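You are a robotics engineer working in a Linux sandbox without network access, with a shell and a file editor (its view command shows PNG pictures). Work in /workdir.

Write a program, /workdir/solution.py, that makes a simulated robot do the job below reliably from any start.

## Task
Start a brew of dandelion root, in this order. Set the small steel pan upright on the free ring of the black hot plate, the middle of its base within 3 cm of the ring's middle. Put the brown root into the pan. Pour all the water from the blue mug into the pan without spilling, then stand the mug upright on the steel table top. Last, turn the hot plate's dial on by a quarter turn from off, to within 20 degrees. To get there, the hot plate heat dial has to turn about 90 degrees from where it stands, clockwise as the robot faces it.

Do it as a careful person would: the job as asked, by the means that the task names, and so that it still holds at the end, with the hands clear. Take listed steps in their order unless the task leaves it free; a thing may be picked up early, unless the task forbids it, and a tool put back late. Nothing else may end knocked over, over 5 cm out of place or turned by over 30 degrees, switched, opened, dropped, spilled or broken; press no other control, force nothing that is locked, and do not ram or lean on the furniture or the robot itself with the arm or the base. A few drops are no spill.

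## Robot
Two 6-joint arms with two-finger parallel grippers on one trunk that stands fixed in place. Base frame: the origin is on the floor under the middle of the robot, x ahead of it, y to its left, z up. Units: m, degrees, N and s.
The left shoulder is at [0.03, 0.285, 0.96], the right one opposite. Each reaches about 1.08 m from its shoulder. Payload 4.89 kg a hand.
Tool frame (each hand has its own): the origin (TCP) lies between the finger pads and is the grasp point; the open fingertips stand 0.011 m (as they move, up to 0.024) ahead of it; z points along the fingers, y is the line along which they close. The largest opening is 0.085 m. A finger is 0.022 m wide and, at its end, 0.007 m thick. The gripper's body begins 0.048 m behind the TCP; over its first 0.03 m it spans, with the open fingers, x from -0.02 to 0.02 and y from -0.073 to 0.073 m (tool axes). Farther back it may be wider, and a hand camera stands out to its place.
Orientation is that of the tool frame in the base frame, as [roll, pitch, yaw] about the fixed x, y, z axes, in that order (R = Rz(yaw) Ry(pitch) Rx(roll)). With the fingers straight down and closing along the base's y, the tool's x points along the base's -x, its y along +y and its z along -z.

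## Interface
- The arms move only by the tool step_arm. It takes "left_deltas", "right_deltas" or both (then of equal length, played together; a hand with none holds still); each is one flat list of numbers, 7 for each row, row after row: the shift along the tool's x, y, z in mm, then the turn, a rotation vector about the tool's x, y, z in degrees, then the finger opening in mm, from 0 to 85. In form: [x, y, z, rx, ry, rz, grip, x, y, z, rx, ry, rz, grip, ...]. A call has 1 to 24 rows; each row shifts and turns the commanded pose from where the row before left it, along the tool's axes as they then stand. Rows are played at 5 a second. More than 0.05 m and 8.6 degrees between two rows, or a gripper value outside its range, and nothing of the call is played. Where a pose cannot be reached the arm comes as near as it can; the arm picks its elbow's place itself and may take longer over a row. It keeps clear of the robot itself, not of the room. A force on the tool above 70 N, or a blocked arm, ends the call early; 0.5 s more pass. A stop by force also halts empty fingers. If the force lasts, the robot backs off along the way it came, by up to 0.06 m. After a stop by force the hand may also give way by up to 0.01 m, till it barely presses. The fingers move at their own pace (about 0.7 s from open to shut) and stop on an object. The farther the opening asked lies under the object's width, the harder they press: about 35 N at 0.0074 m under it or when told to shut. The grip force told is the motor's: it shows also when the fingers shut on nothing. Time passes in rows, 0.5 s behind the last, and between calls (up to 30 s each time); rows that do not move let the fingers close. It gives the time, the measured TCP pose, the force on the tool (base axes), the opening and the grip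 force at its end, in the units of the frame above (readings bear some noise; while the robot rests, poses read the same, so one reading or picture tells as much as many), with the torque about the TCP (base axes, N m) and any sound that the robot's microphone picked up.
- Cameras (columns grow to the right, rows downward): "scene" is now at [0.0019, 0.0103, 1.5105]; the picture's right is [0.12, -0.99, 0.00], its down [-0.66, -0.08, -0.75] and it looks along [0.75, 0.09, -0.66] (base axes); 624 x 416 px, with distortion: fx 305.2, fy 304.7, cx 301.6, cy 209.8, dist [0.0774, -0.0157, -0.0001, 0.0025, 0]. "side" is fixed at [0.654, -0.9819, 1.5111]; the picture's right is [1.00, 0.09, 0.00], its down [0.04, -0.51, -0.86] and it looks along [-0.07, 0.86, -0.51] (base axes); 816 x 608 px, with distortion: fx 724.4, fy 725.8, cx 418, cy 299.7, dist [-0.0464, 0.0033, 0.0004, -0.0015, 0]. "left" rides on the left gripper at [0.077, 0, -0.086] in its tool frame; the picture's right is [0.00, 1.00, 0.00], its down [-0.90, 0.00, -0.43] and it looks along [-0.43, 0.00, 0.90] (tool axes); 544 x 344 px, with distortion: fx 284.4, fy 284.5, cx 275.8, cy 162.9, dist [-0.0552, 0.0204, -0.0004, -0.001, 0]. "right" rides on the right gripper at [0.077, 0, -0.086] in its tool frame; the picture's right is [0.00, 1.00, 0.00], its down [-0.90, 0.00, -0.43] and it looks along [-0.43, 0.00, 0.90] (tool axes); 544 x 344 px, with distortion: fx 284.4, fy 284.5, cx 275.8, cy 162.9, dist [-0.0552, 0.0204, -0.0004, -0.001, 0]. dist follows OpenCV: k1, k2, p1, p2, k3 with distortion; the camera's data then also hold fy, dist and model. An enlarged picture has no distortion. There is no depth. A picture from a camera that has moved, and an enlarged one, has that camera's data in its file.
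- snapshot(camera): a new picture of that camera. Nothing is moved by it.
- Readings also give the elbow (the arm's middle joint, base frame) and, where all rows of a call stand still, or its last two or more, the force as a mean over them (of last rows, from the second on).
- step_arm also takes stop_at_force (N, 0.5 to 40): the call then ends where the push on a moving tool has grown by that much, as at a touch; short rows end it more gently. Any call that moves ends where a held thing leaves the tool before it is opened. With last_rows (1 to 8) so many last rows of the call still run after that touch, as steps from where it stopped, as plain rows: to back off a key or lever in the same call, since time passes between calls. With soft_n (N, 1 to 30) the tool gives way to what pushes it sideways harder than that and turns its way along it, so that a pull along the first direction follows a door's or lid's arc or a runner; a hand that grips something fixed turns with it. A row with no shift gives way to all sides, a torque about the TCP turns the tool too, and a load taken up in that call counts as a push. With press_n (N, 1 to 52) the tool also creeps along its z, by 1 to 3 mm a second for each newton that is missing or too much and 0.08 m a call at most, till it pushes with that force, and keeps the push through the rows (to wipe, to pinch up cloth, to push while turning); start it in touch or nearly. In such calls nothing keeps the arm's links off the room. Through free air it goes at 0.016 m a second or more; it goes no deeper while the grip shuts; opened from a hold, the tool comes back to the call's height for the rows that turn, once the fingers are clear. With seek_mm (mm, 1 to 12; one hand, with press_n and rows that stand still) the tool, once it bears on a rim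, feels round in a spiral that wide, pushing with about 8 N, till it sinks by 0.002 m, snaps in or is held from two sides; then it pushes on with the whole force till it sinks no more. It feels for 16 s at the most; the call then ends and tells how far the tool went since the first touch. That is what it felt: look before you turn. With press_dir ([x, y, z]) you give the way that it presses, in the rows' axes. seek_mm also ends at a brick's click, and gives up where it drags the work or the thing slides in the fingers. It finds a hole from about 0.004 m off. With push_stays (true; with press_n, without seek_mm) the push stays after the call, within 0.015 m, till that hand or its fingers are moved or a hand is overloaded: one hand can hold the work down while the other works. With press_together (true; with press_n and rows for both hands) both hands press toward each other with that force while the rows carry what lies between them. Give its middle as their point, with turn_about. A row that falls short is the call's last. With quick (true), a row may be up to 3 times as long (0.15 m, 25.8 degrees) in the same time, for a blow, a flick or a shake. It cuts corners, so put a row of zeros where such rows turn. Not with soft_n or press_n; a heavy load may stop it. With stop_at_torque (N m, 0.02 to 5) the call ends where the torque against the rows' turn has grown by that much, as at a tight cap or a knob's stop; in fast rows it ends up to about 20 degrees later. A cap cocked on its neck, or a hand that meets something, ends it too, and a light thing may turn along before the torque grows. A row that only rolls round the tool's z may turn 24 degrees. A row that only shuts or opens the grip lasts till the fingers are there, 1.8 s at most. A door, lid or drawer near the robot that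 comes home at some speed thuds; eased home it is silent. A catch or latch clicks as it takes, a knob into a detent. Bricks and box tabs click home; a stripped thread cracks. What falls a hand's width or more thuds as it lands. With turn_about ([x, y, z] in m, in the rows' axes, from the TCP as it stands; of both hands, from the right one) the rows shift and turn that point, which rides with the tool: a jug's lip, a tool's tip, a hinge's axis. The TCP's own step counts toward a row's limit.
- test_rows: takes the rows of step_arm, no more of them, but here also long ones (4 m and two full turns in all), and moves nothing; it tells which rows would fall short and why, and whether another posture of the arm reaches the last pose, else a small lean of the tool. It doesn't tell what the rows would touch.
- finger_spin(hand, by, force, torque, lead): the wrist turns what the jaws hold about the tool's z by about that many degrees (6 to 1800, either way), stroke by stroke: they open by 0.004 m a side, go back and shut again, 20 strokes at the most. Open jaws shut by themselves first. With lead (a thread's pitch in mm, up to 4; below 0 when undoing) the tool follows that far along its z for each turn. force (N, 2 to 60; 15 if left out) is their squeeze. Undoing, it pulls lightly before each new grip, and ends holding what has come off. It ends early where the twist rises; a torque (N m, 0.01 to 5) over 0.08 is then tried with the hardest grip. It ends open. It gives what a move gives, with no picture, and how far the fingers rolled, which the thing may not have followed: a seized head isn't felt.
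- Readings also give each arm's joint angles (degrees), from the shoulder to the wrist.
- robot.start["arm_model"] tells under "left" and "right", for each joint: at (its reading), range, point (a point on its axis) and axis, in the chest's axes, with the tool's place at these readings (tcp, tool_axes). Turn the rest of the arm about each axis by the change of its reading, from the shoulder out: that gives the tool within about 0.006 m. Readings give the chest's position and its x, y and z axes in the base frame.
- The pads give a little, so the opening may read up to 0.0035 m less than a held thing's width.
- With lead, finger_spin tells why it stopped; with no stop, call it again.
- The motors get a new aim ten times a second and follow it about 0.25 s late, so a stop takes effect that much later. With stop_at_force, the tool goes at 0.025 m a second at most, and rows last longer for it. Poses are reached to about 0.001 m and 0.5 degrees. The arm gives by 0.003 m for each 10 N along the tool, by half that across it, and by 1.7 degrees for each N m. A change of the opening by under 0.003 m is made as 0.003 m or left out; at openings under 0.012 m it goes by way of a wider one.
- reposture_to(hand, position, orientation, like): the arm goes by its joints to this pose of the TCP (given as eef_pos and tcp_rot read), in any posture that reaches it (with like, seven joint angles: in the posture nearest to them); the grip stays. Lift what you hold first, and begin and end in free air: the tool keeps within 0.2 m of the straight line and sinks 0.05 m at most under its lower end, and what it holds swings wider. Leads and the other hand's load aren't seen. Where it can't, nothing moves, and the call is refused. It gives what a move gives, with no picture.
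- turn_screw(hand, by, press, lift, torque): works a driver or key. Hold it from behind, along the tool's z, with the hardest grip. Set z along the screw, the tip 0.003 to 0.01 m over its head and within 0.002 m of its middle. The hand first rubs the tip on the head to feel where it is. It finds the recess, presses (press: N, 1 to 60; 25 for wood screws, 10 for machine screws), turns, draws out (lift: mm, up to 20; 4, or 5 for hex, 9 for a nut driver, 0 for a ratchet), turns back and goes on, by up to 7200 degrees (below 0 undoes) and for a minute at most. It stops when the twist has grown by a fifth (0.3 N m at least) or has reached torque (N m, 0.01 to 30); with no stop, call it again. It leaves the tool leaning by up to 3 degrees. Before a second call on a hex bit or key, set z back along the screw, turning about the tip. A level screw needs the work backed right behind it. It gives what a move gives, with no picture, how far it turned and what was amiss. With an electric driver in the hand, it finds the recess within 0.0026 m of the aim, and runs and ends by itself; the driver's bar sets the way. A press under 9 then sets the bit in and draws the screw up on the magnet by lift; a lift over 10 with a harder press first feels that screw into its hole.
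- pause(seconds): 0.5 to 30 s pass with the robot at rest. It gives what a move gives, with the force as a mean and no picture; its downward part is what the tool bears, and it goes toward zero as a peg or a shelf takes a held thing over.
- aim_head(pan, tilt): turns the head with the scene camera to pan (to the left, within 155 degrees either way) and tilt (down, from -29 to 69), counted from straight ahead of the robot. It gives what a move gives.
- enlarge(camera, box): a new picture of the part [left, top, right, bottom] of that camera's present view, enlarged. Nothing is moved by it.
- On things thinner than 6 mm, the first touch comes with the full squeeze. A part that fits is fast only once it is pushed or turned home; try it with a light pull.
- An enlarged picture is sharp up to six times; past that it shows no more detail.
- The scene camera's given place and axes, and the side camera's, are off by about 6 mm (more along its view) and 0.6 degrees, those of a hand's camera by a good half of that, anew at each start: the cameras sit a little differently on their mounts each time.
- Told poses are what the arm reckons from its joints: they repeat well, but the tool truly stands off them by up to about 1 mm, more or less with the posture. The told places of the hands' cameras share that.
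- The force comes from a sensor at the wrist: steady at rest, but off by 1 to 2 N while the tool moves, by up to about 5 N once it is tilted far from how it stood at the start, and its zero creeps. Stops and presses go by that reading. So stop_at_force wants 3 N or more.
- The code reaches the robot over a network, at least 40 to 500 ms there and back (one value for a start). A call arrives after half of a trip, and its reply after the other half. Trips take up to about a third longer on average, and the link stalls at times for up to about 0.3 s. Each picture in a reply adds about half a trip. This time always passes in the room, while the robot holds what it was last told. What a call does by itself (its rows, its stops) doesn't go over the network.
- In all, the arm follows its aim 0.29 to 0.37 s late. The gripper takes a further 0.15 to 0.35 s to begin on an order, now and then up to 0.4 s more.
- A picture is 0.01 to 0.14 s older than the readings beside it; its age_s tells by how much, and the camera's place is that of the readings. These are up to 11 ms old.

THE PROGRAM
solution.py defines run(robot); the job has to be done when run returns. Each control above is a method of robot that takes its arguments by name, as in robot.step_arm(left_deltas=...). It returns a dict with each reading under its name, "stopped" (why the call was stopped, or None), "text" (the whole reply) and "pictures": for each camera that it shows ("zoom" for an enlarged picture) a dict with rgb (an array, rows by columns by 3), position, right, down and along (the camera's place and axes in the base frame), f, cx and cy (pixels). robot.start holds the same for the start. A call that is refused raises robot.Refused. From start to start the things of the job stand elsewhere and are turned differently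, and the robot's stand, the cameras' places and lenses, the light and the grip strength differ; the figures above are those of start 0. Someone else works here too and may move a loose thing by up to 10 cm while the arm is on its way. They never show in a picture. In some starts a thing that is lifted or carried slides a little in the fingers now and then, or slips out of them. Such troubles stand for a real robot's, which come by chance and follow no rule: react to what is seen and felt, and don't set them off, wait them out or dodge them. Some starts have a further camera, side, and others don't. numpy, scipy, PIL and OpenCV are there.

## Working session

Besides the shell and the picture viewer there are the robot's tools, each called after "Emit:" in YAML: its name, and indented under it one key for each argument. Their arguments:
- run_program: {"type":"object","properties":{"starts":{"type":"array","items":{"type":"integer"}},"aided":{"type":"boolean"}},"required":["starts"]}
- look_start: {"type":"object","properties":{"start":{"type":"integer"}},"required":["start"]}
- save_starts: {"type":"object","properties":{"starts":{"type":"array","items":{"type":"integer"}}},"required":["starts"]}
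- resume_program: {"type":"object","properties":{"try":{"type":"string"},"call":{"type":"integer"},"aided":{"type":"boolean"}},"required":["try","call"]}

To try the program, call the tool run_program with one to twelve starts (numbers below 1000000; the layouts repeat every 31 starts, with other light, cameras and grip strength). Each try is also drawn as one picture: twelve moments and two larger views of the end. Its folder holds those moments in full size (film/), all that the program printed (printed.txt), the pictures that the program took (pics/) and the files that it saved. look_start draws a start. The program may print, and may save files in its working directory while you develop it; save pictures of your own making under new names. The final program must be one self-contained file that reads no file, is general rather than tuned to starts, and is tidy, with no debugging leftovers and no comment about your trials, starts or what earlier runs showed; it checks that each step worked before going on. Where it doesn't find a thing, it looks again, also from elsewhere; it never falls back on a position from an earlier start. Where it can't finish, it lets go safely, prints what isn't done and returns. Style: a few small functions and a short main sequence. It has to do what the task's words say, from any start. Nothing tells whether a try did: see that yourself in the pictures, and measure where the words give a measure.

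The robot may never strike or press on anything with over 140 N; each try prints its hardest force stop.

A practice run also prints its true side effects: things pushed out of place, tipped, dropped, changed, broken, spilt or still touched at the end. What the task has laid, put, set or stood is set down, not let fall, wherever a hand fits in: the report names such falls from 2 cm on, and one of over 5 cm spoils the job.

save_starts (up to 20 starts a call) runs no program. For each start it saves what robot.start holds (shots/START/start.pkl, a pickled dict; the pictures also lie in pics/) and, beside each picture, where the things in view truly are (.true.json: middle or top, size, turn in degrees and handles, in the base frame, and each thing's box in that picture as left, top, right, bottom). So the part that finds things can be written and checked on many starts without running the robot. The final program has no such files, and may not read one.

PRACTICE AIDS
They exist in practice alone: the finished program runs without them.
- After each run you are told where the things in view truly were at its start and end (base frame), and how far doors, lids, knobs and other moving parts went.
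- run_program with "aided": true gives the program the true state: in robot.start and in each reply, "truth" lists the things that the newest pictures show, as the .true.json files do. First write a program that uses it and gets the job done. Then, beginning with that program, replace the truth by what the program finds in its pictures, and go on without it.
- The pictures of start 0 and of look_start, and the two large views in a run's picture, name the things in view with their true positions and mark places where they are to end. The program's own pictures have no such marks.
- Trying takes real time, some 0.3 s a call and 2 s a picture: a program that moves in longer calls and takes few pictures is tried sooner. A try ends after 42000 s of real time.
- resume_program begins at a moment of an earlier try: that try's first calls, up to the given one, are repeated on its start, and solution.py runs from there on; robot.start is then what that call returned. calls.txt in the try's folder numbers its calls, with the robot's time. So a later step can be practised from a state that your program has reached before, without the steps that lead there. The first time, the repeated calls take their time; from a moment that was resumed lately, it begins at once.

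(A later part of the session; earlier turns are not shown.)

Emit:
run_program:
  starts: [200,201,202,203,204,205,206,207,208,209,210,211]

```text
start 200: the program ran to its end; ended at 228 s after 106 calls; force stops 0; side effects: none; picture: runs/135_start200/film.png
truly, at the start (base frame, m): milk pan middle [0.716, -0.569, 0.949], turned 135.0 degrees; hot plate top [0.471, -0.753, 0.965], turned -135.0 degrees; dandelion root middle [0.439, -0.434, 0.908], turned 10.0 degrees; enamel mug middle [0.679, -0.197, 0.94], turned -124.0 degrees; cooking table top top [0.724, -0.512, 0.9], turned -135.0 degrees; hot plate heat dial middle [0.275, -0.67, 0.937], turned to 210.0 degrees (shut 210.0, open 0.0); hot plate middle [0.456, -0.739, 0.932], turned -135.0 degrees; mini oven temperature dial middle [0.708, -0.328, 1.092], turned to -0.0 degrees (shut 0.0, open 270.0)
truly, at the end (base frame, m): milk pan middle [0.4, -0.759, 1.014], turned -171.0 degrees; hot plate top [0.471, -0.752, 0.965], turned -135.0 degrees; dandelion root middle [0.482, -0.746, 0.999], turned 110.0 degrees; pan top [0.475, -0.752, 0.97], turned -171.0 degrees; enamel mug middle [0.534, -0.438, 0.94], turned -163.0 degrees; cooking table top top [0.724, -0.512, 0.9], turned -135.0 degrees; hot plate heat dial middle [0.276, -0.668, 0.937], turned to 120.8 degrees (shut 210.0, open 0.0); hot plate middle [0.457, -0.737, 0.932], turned -135.0 degrees
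truly, parts that move: hot plate heat dial turns from 210 (shut) to 0 (open) degrees: 210 at the start, 120.8 to 210 on the way, 120.8 at the end; mini oven temperature dial turns from 0 (shut) to 270 (open) degrees: -0 at the start, -0 to -0 on the way, -0 at the end; mini oven timer dial turns from 0 (shut) to 270 (open) degrees: -0 at the start, -0 to -0 on the way, -0 at the end; mini oven door turns from 0 (shut) to 88 (open) degrees: -0 at the start, -0 to -0 on the way, -0 at the end
The brew is started.

start 201: the program ran to its end; ended at 226 s after 103 calls; force stops 0; side effects: none; picture: runs/135_start201/film.png
truly, at the start (base frame, m): milk pan middle [0.819, 0.11, 0.949], turned 180.0 degrees; hot plate top [0.815, -0.15, 0.965], turned -90.0 degrees; dandelion root middle [0.576, 0.185, 0.908], turned 131.0 degrees; enamel mug middle [0.598, 0.328, 0.94], turned 42.0 degrees; cooking table top top [0.824, 0.2, 0.9], turned -90.0 degrees; hot plate heat dial middle [0.619, -0.23, 0.937], turned to 210.0 degrees (shut 210.0, open 0.0); mini oven temperature dial middle [0.683, 0.318, 1.092], turned to -0.0 degrees (shut 0.0, open 270.0); mini oven timer dial middle [0.683, 0.318, 0.994], turned to -0.0 degrees (shut 0.0, open 270.0); hot plate middle [0.795, -0.15, 0.932], turned -90.0 degrees
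truly, at the end (base frame, m): milk pan middle [0.818, -0.078, 1.014], turned 89.0 degrees; hot plate top [0.815, -0.15, 0.965], turned -90.0 degrees; dandelion root middle [0.824, -0.139, 1.003], turned -37.0 degrees; pan top [0.814, -0.153, 0.97], turned 89.0 degrees; enamel mug middle [0.661, 0.131, 0.94], turned 4.0 degrees; cooking table top top [0.824, 0.2, 0.9], turned -90.0 degrees; hot plate heat dial middle [0.619, -0.23, 0.937], turned to 120.0 degrees (shut 210.0, open 0.0)
truly, parts that move: hot plate heat dial turns from 210 (shut) to 0 (open) degrees: 210 at the start, 120 to 210 on the way, 120 at the end; mini oven temperature dial turns from 0 (shut) to 270 (open) degrees: -0 at the start, -0 to -0 on the way, -0 at the end; mini oven timer dial turns from 0 (shut) to 270 (open) degrees: -0 at the start, -0 to -0 on the way, -0 at the end; mini oven door turns from 0 (shut) to 88 (open) degrees: -0 at the start, -0 to -0 on the way, -0 at the end; kettle lid turns from 0 (shut) to 82 (open) degrees: -0 at the start, -0 to -0 on the way, -0 at the end; kettle switch turns from 0 (shut) to 14 (open) degrees: 0 at the start, 0 to 0 on the way, 0 at the end
The brew is started.

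start 202: the program ran to its end; ended at 229 s after 102 calls; force stops 0; side effects: none; picture: runs/135_start202/film.png
truly, at the start (base frame, m): milk pan middle [0.863, 0.029, 0.949], turned 180.0 degrees; hot plate top [0.865, -0.2, 0.965], turned -90.0 degrees; dandelion root middle [0.627, -0.138, 0.908], turned 66.0 degrees; enamel mug middle [0.663, 0.297, 0.94], turned -84.0 degrees; cooking table top top [0.874, 0.15, 0.9], turned -90.0 degrees; hot plate heat dial middle [0.669, -0.28, 0.937], turned to 210.0 degrees (shut 210.0, open 0.0); mini oven temperature dial middle [0.733, 0.268, 1.092], turned to -0.0 degrees (shut 0.0, open 270.0); mini oven timer dial middle [0.733, 0.268, 0.994], turned to -0.0 degrees (shut 0.0, open 270.0)
truly, at the end (base frame, m): milk pan middle [0.821, -0.263, 1.014], turned -117.0 degrees; hot plate top [0.865, -0.2, 0.965], turned -90.0 degrees; dandelion root middle [0.882, -0.191, 1.004], turned 97.0 degrees; pan top [0.859, -0.198, 0.97], turned -117.0 degrees; enamel mug middle [0.68, 0.073, 0.94], turned -146.0 degrees; cooking table top top [0.874, 0.15, 0.9], turned -90.0 degrees; hot plate heat dial middle [0.669, -0.28, 0.937], turned to 120.2 degrees (shut 210.0, open 0.0)
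truly, parts that move: hot plate heat dial turns from 210 (shut) to 0 (open) degrees: 210 at the start, 120.2 to 210 on the way, 120.2 at the end; mini oven temperature dial turns from 0 (shut) to 270 (open) degrees: -0 at the start, -0 to -0 on the way, -0 at the end; mini oven timer dial turns from 0 (shut) to 270 (open) degrees: -0 at the start, -0 to -0 on the way, -0 at the end; mini oven door turns from 0 (shut) to 88 (open) degrees: -0 at the start, -0 to -0 on the way, -0 at the end; kettle switch turns from 0 (shut) to 14 (open) degrees: 0 at the start, 0 to 0 on the way, 0 at the end
The brew is started.

start 203: the program ran to its end; ended at 236 s after 101 calls; force stops 0; side effects: none; picture: runs/135_start203/film.png
truly, at the start (base frame, m): milk pan middle [0.907, 0.086, 0.949], turned 180.0 degrees; hot plate top [0.865, -0.2, 0.965], turned -90.0 degrees; dandelion root middle [0.599, -0.06, 0.908], turned -85.0 degrees; enamel mug middle [0.648, 0.373, 0.94], turned 8.0 degrees; cooking table top top [0.874, 0.15, 0.9], turned -90.0 degrees; hot plate heat dial middle [0.669, -0.28, 0.937], turned to 210.0 degrees (shut 210.0, open 0.0); mini oven temperature dial middle [0.733, 0.268, 1.092], turned to -0.0 degrees (shut 0.0, open 270.0); mini oven timer dial middle [0.733, 0.268, 0.994], turned to -0.0 degrees (shut 0.0, open 270.0); mini oven door middle [0.747, 0.489, 1.043], turned to -0.0 degrees (shut 0.0, open 88.0)
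truly, at the end (base frame, m): milk pan middle [0.865, -0.124, 1.014], turned 93.0 degrees; hot plate top [0.865, -0.2, 0.965], turned -90.0 degrees; dandelion root middle [0.883, -0.182, 1.005], turned -47.0 degrees; pan top [0.865, -0.198, 0.97], turned 93.0 degrees; enamel mug middle [0.714, 0.087, 0.94], turned 3.0 degrees; cooking table top top [0.874, 0.15, 0.9], turned -90.0 degrees; hot plate heat dial middle [0.668, -0.279, 0.937], turned to 119.3 degrees (shut 210.0, open 0.0)
truly, parts that move: hot plate heat dial turns from 210 (shut) to 0 (open) degrees: 210 at the start, 119.3 to 210 on the way, 119.3 at the end; mini oven temperature dial turns from 0 (shut) to 270 (open) degrees: -0 at the start, -0 to -0 on the way, -0 at the end; mini oven timer dial turns from 0 (shut) to 270 (open) degrees: -0 at the start, -0 to -0 on the way, -0 at the end; mini oven door turns from 0 (shut) to 88 (open) degrees: -0 at the start, -0 to -0 on the way, -0 at the end; kettle lid turns from 0 (shut) to 82 (open) degrees: -0 at the start, -0 to -0 on the way, -0 at the end; kettle switch turns from 0 (shut) to 14 (open) degrees: 0 at the start, 0 to 0 on the way, 0 at the end
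The brew is started.

start 204: the program ran to its end; ended at 263 s after 121 calls; force stops 0; side effects: none; picture: runs/135_start204/film.png
truly, at the start (base frame, m): milk pan middle [0.765, 0.19, 0.949], turned 180.0 degrees; hot plate top [0.815, -0.15, 0.965], turned -90.0 degrees; dandelion root middle [0.564, -0.027, 0.908], turned -95.0 degrees; enamel mug middle [0.589, 0.38, 0.94], turned -127.0 degrees; hot plate heat dial middle [0.619, -0.23, 0.937], turned to 210.0 degrees (shut 210.0, open 0.0); mini oven temperature dial middle [0.683, 0.318, 1.092], turned to -0.0 degrees (shut 0.0, open 270.0); mini oven timer dial middle [0.683, 0.318, 0.994], turned to -0.0 degrees (shut 0.0, open 270.0)
truly, at the end (base frame, m): milk pan middle [0.773, -0.208, 1.014], turned -130.0 degrees; hot plate top [0.815, -0.15, 0.965], turned -90.0 degrees; dandelion root middle [0.847, -0.142, 1.007], turned -66.0 degrees; pan top [0.823, -0.153, 0.97], turned -130.0 degrees; enamel mug middle [0.639, 0.12, 0.94], turned -134.0 degrees; cooking table top top [0.824, 0.2, 0.9], turned -90.0 degrees; hot plate heat dial middle [0.619, -0.231, 0.937], turned to 120.0 degrees (shut 210.0, open 0.0)
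truly, parts that move: hot plate heat dial turns from 210 (shut) to 0 (open) degrees: 210 at the start, 120 to 210 on the way, 120 at the end; mini oven temperature dial turns from 0 (shut) to 270 (open) degrees: -0 at the start, -0 to -0 on the way, -0 at the end; mini oven timer dial turns from 0 (shut) to 270 (open) degrees: -0 at the start, -0 to -0 on the way, -0 at the end; mini oven door turns from 0 (shut) to 88 (open) degrees: -0 at the start, -0 to -0 on the way, -0 at the end; kettle lid turns from 0 (shut) to 82 (open) degrees: -0 at the start, -0 to -0 on the way, -0 at the end
the mug has slid too far in the fingers. I'll try again.
The brew is started.

start 205: the program ran to its end; ended at 225 s after 100 calls; force stops 0; side effects: none; picture: runs/135_start205/film.png
truly, at the start (base frame, m): milk pan middle [0.865, 0.033, 0.949], turned 180.0 degrees; hot plate top [0.815, -0.25, 0.965], turned -90.0 degrees; dandelion root middle [0.638, -0.015, 0.908], turned -34.0 degrees; enamel mug middle [0.603, 0.277, 0.94], turned -108.0 degrees; cooking table top top [0.824, 0.1, 0.9], turned -90.0 degrees; hot plate heat dial middle [0.619, -0.33, 0.937], turned to 210.0 degrees (shut 210.0, open 0.0); mini oven temperature dial middle [0.683, 0.219, 1.092], turned to -0.0 degrees (shut 0.0, open 270.0)
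truly, at the end (base frame, m): milk pan middle [0.773, -0.314, 1.014], turned -120.0 degrees; hot plate top [0.815, -0.25, 0.965], turned -90.0 degrees; dandelion root middle [0.832, -0.251, 1.004], turned 78.0 degrees; pan top [0.814, -0.251, 0.97], turned -120.0 degrees; enamel mug middle [0.627, 0.022, 0.94], turned -156.0 degrees; cooking table top top [0.824, 0.1, 0.9], turned -90.0 degrees; hot plate heat dial middle [0.619, -0.33, 0.937], turned to 119.9 degrees (shut 210.0, open 0.0)
truly, parts that move: hot plate heat dial turns from 210 (shut) to 0 (open) degrees: 210 at the start, 119.8 to 210 on the way, 119.9 at the end; mini oven temperature dial turns from 0 (shut) to 270 (open) degrees: -0 at the start, -0 to -0 on the way, -0 at the end; mini oven timer dial turns from 0 (shut) to 270 (open) degrees: -0 at the start, -0 to -0 on the way, -0 at the end; mini oven door turns from 0 (shut) to 88 (open) degrees: -0 at the start, -0 to -0 on the way, -0 at the end; kettle switch turns from 0 (shut) to 14 (open) degrees: 0 at the start, 0 to 0 on the way, 0 at the end
The brew is started.

start 206: the program ran to its end; ended at 270 s after 120 calls; force stops 0; side effects: none; picture: runs/135_start206/film.png
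truly, at the start (base frame, m): milk pan middle [0.844, 0.06, 0.949], turned 180.0 degrees; hot plate top [0.815, -0.2, 0.965], turned -90.0 degrees; dandelion root middle [0.564, 0.161, 0.908], turned -57.0 degrees; enamel mug middle [0.61, 0.341, 0.94], turned -173.0 degrees; cooking table top top [0.824, 0.15, 0.9], turned -90.0 degrees; hot plate heat dial middle [0.619, -0.28, 0.937], turned to 210.0 degrees (shut 210.0, open 0.0); mini oven temperature dial middle [0.683, 0.268, 1.092], turned to -0.0 degrees (shut 0.0, open 270.0); mini oven timer dial middle [0.683, 0.268, 0.994], turned to -0.0 degrees (shut 0.0, open 270.0); mini oven door middle [0.697, 0.489, 1.043], turned to -0.0 degrees (shut 0.0, open 88.0)
truly, at the end (base frame, m): milk pan middle [0.809, -0.135, 1.014], turned 90.0 degrees; hot plate top [0.815, -0.2, 0.965], turned -90.0 degrees; dandelion root middle [0.821, -0.201, 1.004], turned -61.0 degrees; pan top [0.806, -0.21, 0.97], turned 90.0 degrees; enamel mug middle [0.63, 0.078, 0.94], turned -157.0 degrees; cooking table top top [0.824, 0.15, 0.9], turned -90.0 degrees; hot plate heat dial middle [0.619, -0.28, 0.937], turned to 120.0 degrees (shut 210.0, open 0.0)
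truly, parts that move: hot plate heat dial turns from 210 (shut) to 0 (open) degrees: 210 at the start, 119.9 to 210 on the way, 120 at the end; mini oven temperature dial turns from 0 (shut) to 270 (open) degrees: -0 at the start, -0 to -0 on the way, -0 at the end; mini oven timer dial turns from 0 (shut) to 270 (open) degrees: -0 at the start, -0 to -0 on the way, -0 at the end; mini oven door turns from 0 (shut) to 88 (open) degrees: -0 at the start, -0 to -0 on the way, -0 at the end; kettle lid turns from 0 (shut) to 82 (open) degrees: -0 at the start, -0 to -0 on the way, -0 at the end; kettle switch turns from 0 (shut) to 14 (open) degrees: 0 at the start, 0 to 0 on the way, 0 at the end
the pan stands off the ring. I'll try again.
the arm was stopped: stopped in row 5 (right hand): the held thing left the tool; the commanded pose is now the measured one. I'll try again.
The brew is started.

start 207: the program ran to its end; ended at 263 s after 126 calls; force stops 0; side effects: none; picture: runs/135_start207/film.png
truly, at the start (base frame, m): milk pan middle [0.855, 0.118, 0.949], turned 180.0 degrees; hot plate top [0.815, -0.2, 0.965], turned -90.0 degrees; dandelion root middle [0.58, -0.127, 0.908], turned -100.0 degrees; enamel mug middle [0.622, 0.327, 0.94], turned -109.0 degrees; cooking table top top [0.824, 0.15, 0.9], turned -90.0 degrees; hot plate heat dial middle [0.619, -0.28, 0.937], turned to 210.0 degrees (shut 210.0, open 0.0); mini oven temperature dial middle [0.683, 0.268, 1.092], turned to -0.0 degrees (shut 0.0, open 270.0); mini oven timer dial middle [0.683, 0.268, 0.994], turned to -0.0 degrees (shut 0.0, open 270.0)
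truly, at the end (base frame, m): milk pan middle [0.776, -0.25, 1.014], turned -127.0 degrees; hot plate top [0.815, -0.199, 0.965], turned -90.0 degrees; dandelion root middle [0.842, -0.19, 1.004], turned 82.0 degrees; pan top [0.824, -0.192, 0.97], turned -127.0 degrees; enamel mug middle [0.636, 0.078, 0.94], turned -160.0 degrees; cooking table top top [0.824, 0.15, 0.9], turned -90.0 degrees; hot plate heat dial middle [0.618, -0.278, 0.937], turned to 120.4 degrees (shut 210.0, open 0.0)
truly, parts that move: hot plate heat dial turns from 210 (shut) to 0 (open) degrees: 210 at the start, 120.4 to 210 on the way, 120.4 at the end; mini oven temperature dial turns from 0 (shut) to 270 (open) degrees: -0 at the start, -0 to -0 on the way, -0 at the end; mini oven timer dial turns from 0 (shut) to 270 (open) degrees: -0 at the start, -0 to -0 on the way, -0 at the end; mini oven door turns from 0 (shut) to 88 (open) degrees: -0 at the start, -0 to -0 on the way, -0 at the end; kettle switch turns from 0 (shut) to 14 (open) degrees: 0 at the start, 0 to 0 on the way, 0 at the end
The brew is started.

start 208: the program ran to its end; ended at 227 s after 101 calls; force stops 0; side effects: none; picture: runs/135_start208/film.png
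truly, at the start (base frame, m): milk pan middle [0.823, 0.135, 0.949], turned 180.0 degrees; hot plate top [0.815, -0.15, 0.965], turned -90.0 degrees; dandelion root middle [0.568, 0.148, 0.908], turned -54.0 degrees; enamel mug middle [0.579, 0.288, 0.94], turned 167.0 degrees; cooking table top top [0.824, 0.2, 0.9], turned -90.0 degrees; hot plate heat dial middle [0.619, -0.23, 0.937], turned to 210.0 degrees (shut 210.0, open 0.0); mini oven temperature dial middle [0.683, 0.318, 1.092], turned to -0.0 degrees (shut 0.0, open 270.0); mini oven timer dial middle [0.683, 0.318, 0.994], turned to -0.0 degrees (shut 0.0, open 270.0); mini oven door middle [0.697, 0.539, 1.043], turned to -0.0 degrees (shut 0.0, open 88.0)
truly, at the end (base frame, m): milk pan middle [0.81, -0.074, 1.014], turned 94.0 degrees; hot plate top [0.815, -0.15, 0.965], turned -90.0 degrees; dandelion root middle [0.829, -0.139, 1.004], turned -59.0 degrees; pan top [0.812, -0.149, 0.97], turned 94.0 degrees; enamel mug middle [0.634, 0.143, 0.94], turned 151.0 degrees; cooking table top top [0.824, 0.2, 0.9], turned -90.0 degrees; hot plate heat dial middle [0.618, -0.23, 0.937], turned to 119.6 degrees (shut 210.0, open 0.0)
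truly, parts that move: hot plate heat dial turns from 210 (shut) to 0 (open) degrees: 210 at the start, 119.6 to 210 on the way, 119.6 at the end; mini oven temperature dial turns from 0 (shut) to 270 (open) degrees: -0 at the start, -0 to -0 on the way, -0 at the end; mini oven timer dial turns from 0 (shut) to 270 (open) degrees: -0 at the start, -0 to -0 on the way, -0 at the end; mini oven door turns from 0 (shut) to 88 (open) degrees: -0 at the start, -0 to -0 on the way, -0 at the end; kettle lid turns from 0 (shut) to 82 (open) degrees: -0 at the start, -0 to -0 on the way, -0 at the end; kettle switch turns from 0 (shut) to 14 (open) degrees: 0 at the start, 0 to 0 on the way, 0 at the end
The brew is started.

start 209: the program ran to its end; ended at 222 s after 104 calls; force stops 0; side effects: none; picture: runs/135_start209/film.png
truly, at the start (base frame, m): milk pan middle [0.857, 0.011, 0.949], turned 180.0 degrees; hot plate top [0.865, -0.25, 0.965], turned -90.0 degrees; dandelion root middle [0.617, -0.019, 0.908], turned 129.0 degrees; enamel mug middle [0.65, 0.115, 0.94], turned 90.0 degrees; cooking table top top [0.874, 0.1, 0.9], turned -90.0 degrees; hot plate heat dial middle [0.669, -0.33, 0.937], turned to 210.0 degrees (shut 210.0, open 0.0); mini oven temperature dial middle [0.733, 0.219, 1.092], turned to -0.0 degrees (shut 0.0, open 270.0)
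truly, at the end (base frame, m): milk pan middle [0.86, -0.174, 1.014], turned 89.0 degrees; hot plate top [0.865, -0.25, 0.965], turned -90.0 degrees; dandelion root middle [0.875, -0.234, 1.004], turned -51.0 degrees; pan top [0.855, -0.248, 0.97], turned 89.0 degrees; enamel mug middle [0.698, 0.038, 0.94], turned 24.0 degrees; cooking table top top [0.874, 0.1, 0.9], turned -90.0 degrees; hot plate heat dial middle [0.669, -0.33, 0.937], turned to 119.3 degrees (shut 210.0, open 0.0)
truly, parts that move: hot plate heat dial turns from 210 (shut) to 0 (open) degrees: 210 at the start, 119.3 to 210 on the way, 119.3 at the end; mini oven temperature dial turns from 0 (shut) to 270 (open) degrees: -0 at the start, -0 to -0 on the way, -0 at the end; mini oven timer dial turns from 0 (shut) to 270 (open) degrees: -0 at the start, -0 to -0 on the way, -0 at the end; mini oven door turns from 0 (shut) to 88 (open) degrees: -0 at the start, -0 to -0 on the way, -0 at the end; kettle lid turns from 0 (shut) to 82 (open) degrees: -0 at the start, -0 to -0 on the way, -0 at the end; kettle switch turns from 0 (shut) to 14 (open) degrees: 0 at the start, 0 to 0 on the way, 0 at the end
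The brew is started.

start 210: the program ran to its end; ended at 194 s after 104 calls; force stops 0; side effects: none; picture: runs/135_start210/film.png
truly, at the start (base frame, m): milk pan middle [0.805, -0.015, 0.949], turned 180.0 degrees; hot plate top [0.815, -0.25, 0.965], turned -90.0 degrees; dandelion root middle [0.565, -0.042, 0.908], turned 105.0 degrees; enamel mug middle [0.624, 0.184, 0.94], turned 2.0 degrees; cooking table top top [0.824, 0.1, 0.9], turned -90.0 degrees; hot plate heat dial middle [0.619, -0.33, 0.937], turned to 210.0 degrees (shut 210.0, open 0.0); mini oven temperature dial middle [0.683, 0.219, 1.092], turned to -0.0 degrees (shut 0.0, open 270.0); hot plate middle [0.795, -0.25, 0.932], turned -90.0 degrees; mini oven timer dial middle [0.683, 0.219, 0.994], turned to -0.0 degrees (shut 0.0, open 270.0)
truly, at the end (base frame, m): milk pan middle [0.768, -0.315, 1.014], turned -123.0 degrees; hot plate top [0.815, -0.25, 0.965], turned -90.0 degrees; dandelion root middle [0.833, -0.255, 1.004], turned 75.0 degrees; pan top [0.812, -0.254, 0.97], turned -123.0 degrees; enamel mug middle [0.665, 0.03, 0.94], turned -2.0 degrees; cooking table top top [0.824, 0.1, 0.9], turned -90.0 degrees; hot plate heat dial middle [0.619, -0.33, 0.937], turned to 120.3 degrees (shut 210.0, open 0.0)
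truly, parts that move: hot plate heat dial turns from 210 (shut) to 0 (open) degrees: 210 at the start, 120.3 to 210 on the way, 120.3 at the end; mini oven temperature dial turns from 0 (shut) to 270 (open) degrees: -0 at the start, -0 to -0 on the way, -0 at the end; mini oven timer dial turns from 0 (shut) to 270 (open) degrees: -0 at the start, -0 to -0 on the way, -0 at the end; mini oven door turns from 0 (shut) to 88 (open) degrees: -0 at the start, -0 to -0 on the way, -0 at the end; kettle switch turns from 0 (shut) to 14 (open) degrees: 0 at the start, 0 to 0 on the way, 0 at the end
the pan seems to have been moved. I'll try again.
The brew is started.

start 211: the program ran to its end; ended at 216 s after 102 calls; force stops 0; side effects: none; picture: runs/135_start211/film.png
truly, at the start (base frame, m): milk pan middle [0.651, 0.136, 0.949], turned 180.0 degrees; hot plate top [0.815, -0.15, 0.965], turned -90.0 degrees; dandelion root middle [0.564, -0.183, 0.908], turned -60.0 degrees; pan top [0.726, 0.133, 0.905], turned 180.0 degrees; enamel mug middle [0.607, 0.309, 0.94], turned -45.0 degrees; hot plate heat dial middle [0.619, -0.23, 0.937], turned to 210.0 degrees (shut 210.0, open 0.0); mini oven temperature dial middle [0.683, 0.318, 1.092], turned to -0.0 degrees (shut 0.0, open 270.0); mini oven timer dial middle [0.683, 0.318, 0.994], turned to -0.0 degrees (shut 0.0, open 270.0)
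truly, at the end (base frame, m): milk pan middle [0.808, -0.077, 1.014], turned 95.0 degrees; hot plate top [0.815, -0.15, 0.965], turned -90.0 degrees; dandelion root middle [0.815, -0.151, 1.001], turned 92.0 degrees; pan top [0.811, -0.152, 0.97], turned 95.0 degrees; enamel mug middle [0.632, 0.122, 0.94], turned -153.0 degrees; cooking table top top [0.824, 0.2, 0.9], turned -90.0 degrees; hot plate heat dial middle [0.618, -0.229, 0.937], turned to 120.2 degrees (shut 210.0, open 0.0)
truly, parts that move: hot plate heat dial turns from 210 (shut) to 0 (open) degrees: 210 at the start, 120.2 to 210 on the way, 120.2 at the end; mini oven temperature dial turns from 0 (shut) to 270 (open) degrees: -0 at the start, -0 to -0 on the way, -0 at the end; mini oven timer dial turns from 0 (shut) to 270 (open) degrees: -0 at the start, -0 to -0 on the way, -0 at the end; mini oven door turns from 0 (shut) to 88 (open) degrees: -0 at the start, -0 to -0 on the way, -0 at the end
The brew is started.
```

```bash
cd /workdir && ls runs/135_start206 runs/135_start206/pics | head -80 | tr '\n' ' '; echo; cat runs/135_start206/calls.txt | tr '\n' ';' | cut -c1-1500
```

```text
runs/135_start206: calls.txt film film.png pics printed.txt solution.py  runs/135_start206/pics: 000_left.json 000_left.png 000_right.json 000_right.png 000_scene.json 000_scene.png 000_side.json 000_side.png 005_zoom.json 005_zoom.png 009_right.json 009_right.png 011_right.json 011_right.png 014_right.json 014_right.png 018_right.json 018_right.png 033_right.json 033_right.png 038_right.json 038_right.png 041_right.json 041_right.png 055_right.json 055_right.png 057_right.json 057_right.png 060_right.json 060_right.png 062_right.json 062_right.png 065_right.json 065_right.png 068_right.json 068_right.png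 070_right.json 070_right.png 073_right.json 073_right.png 083_right.json 083_right.png 091_right.json 091_right.png 093_right.json 093_right.png 095_right.json 095_right.png 098_right.json 098_right.png 108_zoom.json 108_zoom.png 109_right.json 109_right.png 118_right.json 118_right.png 124_right.json 124_right.png 131_right.json 131_right.png 133_zoom.json 133_zoom.png 149_zoom.json 149_zoom.png 
1 3.4 s step_arm;2 7.2 s step_arm;3 8.6 s aim_head;4 9.0 s enlarge;5 10.7 s step_arm;6 15.1 s step_arm;7 15.5 s snapshot;8 18.4 s step_arm;9 18.7 s snapshot;10 21.8 s step_arm;11 22.1 s snapshot;12 29.5 s step_arm;13 30.9 s step_arm;14 31.2 s snapshot;15 32.6 s step_arm;16 35.8 s step_arm;17 37.6 s step_arm;18 39.7 s step_arm;19 45.6 s step_arm;20 47.8 s step_arm;21 51.3 s step_arm;22 53.1 s step_arm;23 55.1 s step_arm;24 58.2 s step_arm;25 58.5 s snapshot;26 60.1 s step_arm;27 62.0 s step_arm;28 63.5 s step_arm;29 63.8 s snapshot;30 70.1 s step_arm;31 70.4 s snapshot;32 71.8 s step_arm;33 74.8 s step_arm;34 76.4 s step_arm;35 78.4 s step_arm;36 80.6 s step_arm;37 82.6 s step_arm;38 83.9 s step_arm;39 85.5 s step_arm;40 87.6 s step_arm;41 90.1 s step_arm;42 90.5 s snapshot;43 92.1 s step_arm;44 92.4 s snapshot;45 94.0 s step_arm;46 94.3 s snapshot;47 98.7 s step_arm;48 99.0 s snapshot;49 101.7 s step_arm;50 102.0 s snapshot;51 107.2 s step_arm;52 107.6 s snapshot;53 110.5 s step_arm;54 110.9 s snapshot;55 116.5 s step_arm;56 116.8 s snapshot;57 118.2 s step_arm;58 120.8 s step_arm;59 122.6 s step_arm;60 123.8 s step_arm;61 125.4 s step_arm;62 127.1 s step_arm;63 132.6 s step_arm;64 132.9 s snapshot;65 134.9 s step_arm;66 138.7 s step_arm;67 140.2 s step_arm;68 142.4 s step_arm;69 148.3 s step_arm;70 148.7 s snapshot;71 151.3 s step_arm;72 151.7 s snapshot;73 155.5 s step_arm;74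 155.8 s snapshot;75 164.1 s step_arm;76 164.5 s snapshot;77 165.9 s step_arm;78 168.8 s step_arm;79
```

View /workdir/runs/135_start206/film.png

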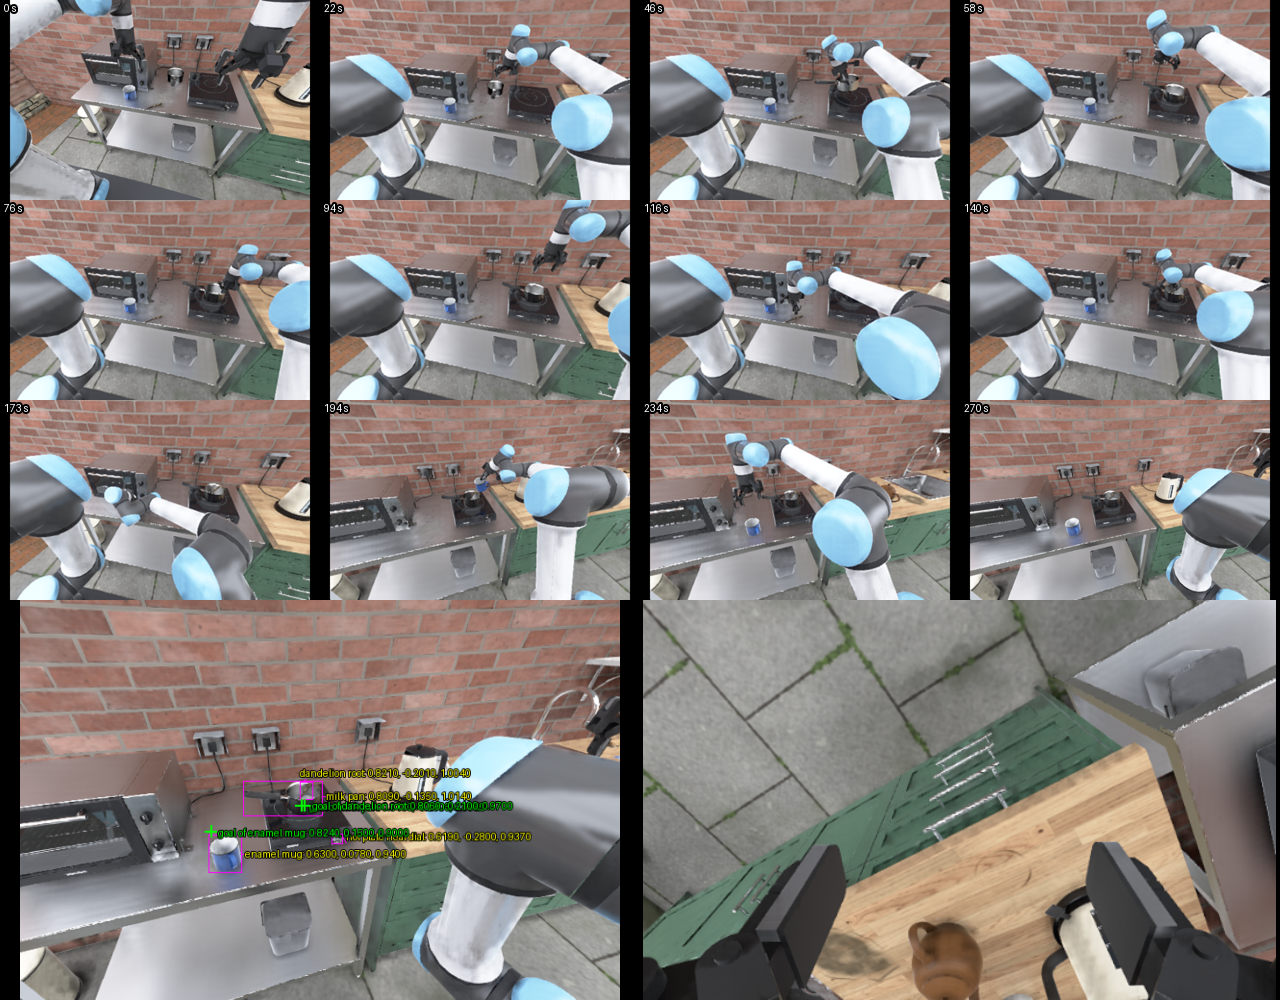

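```bash
cd /workdir && cat > dev/mk_mugs.py <<'P'
import sys,glob,os,json,cv2,numpy as np
rows=[]
for d in sorted(glob.glob('/workdir/runs/%s_*'%sys.argv[1])):
    P=sorted(p for p in glob.glob(d+'/pics/*.png') if not os.path.basename(p).startswith('000'))
    z=[i for i,p in enumerate(P) if 'zoom' in p]
    last=max(i for i,p in enumerate(P) if 'zoom' not in p)
    glance=max(i for i in z if i<last)
    before=P[glance-2]; after=P[last]
    def crop(p):
        im=cv2.imread(p); return cv2.resize(im[103:223,216:336],(200,200),interpolation=cv2.INTER_CUBIC)
    a=np.hstack([crop(before),crop(after)]); cv2.putText(a,d.split('start')[-1],(4,16),0,0.6,(0,0,255),2); rows.append(a)
while len(rows)%3: rows.append(0*rows[0])
cv2.imwrite('/workdir/dev/mugs_%s.png'%sys.argv[1],np.vstack([np.hstack(rows[i:i+3]) for i in range(0,len(rows),3)]))
P
python dev/mk_mugs.py 135
```

```text
(no output)
```

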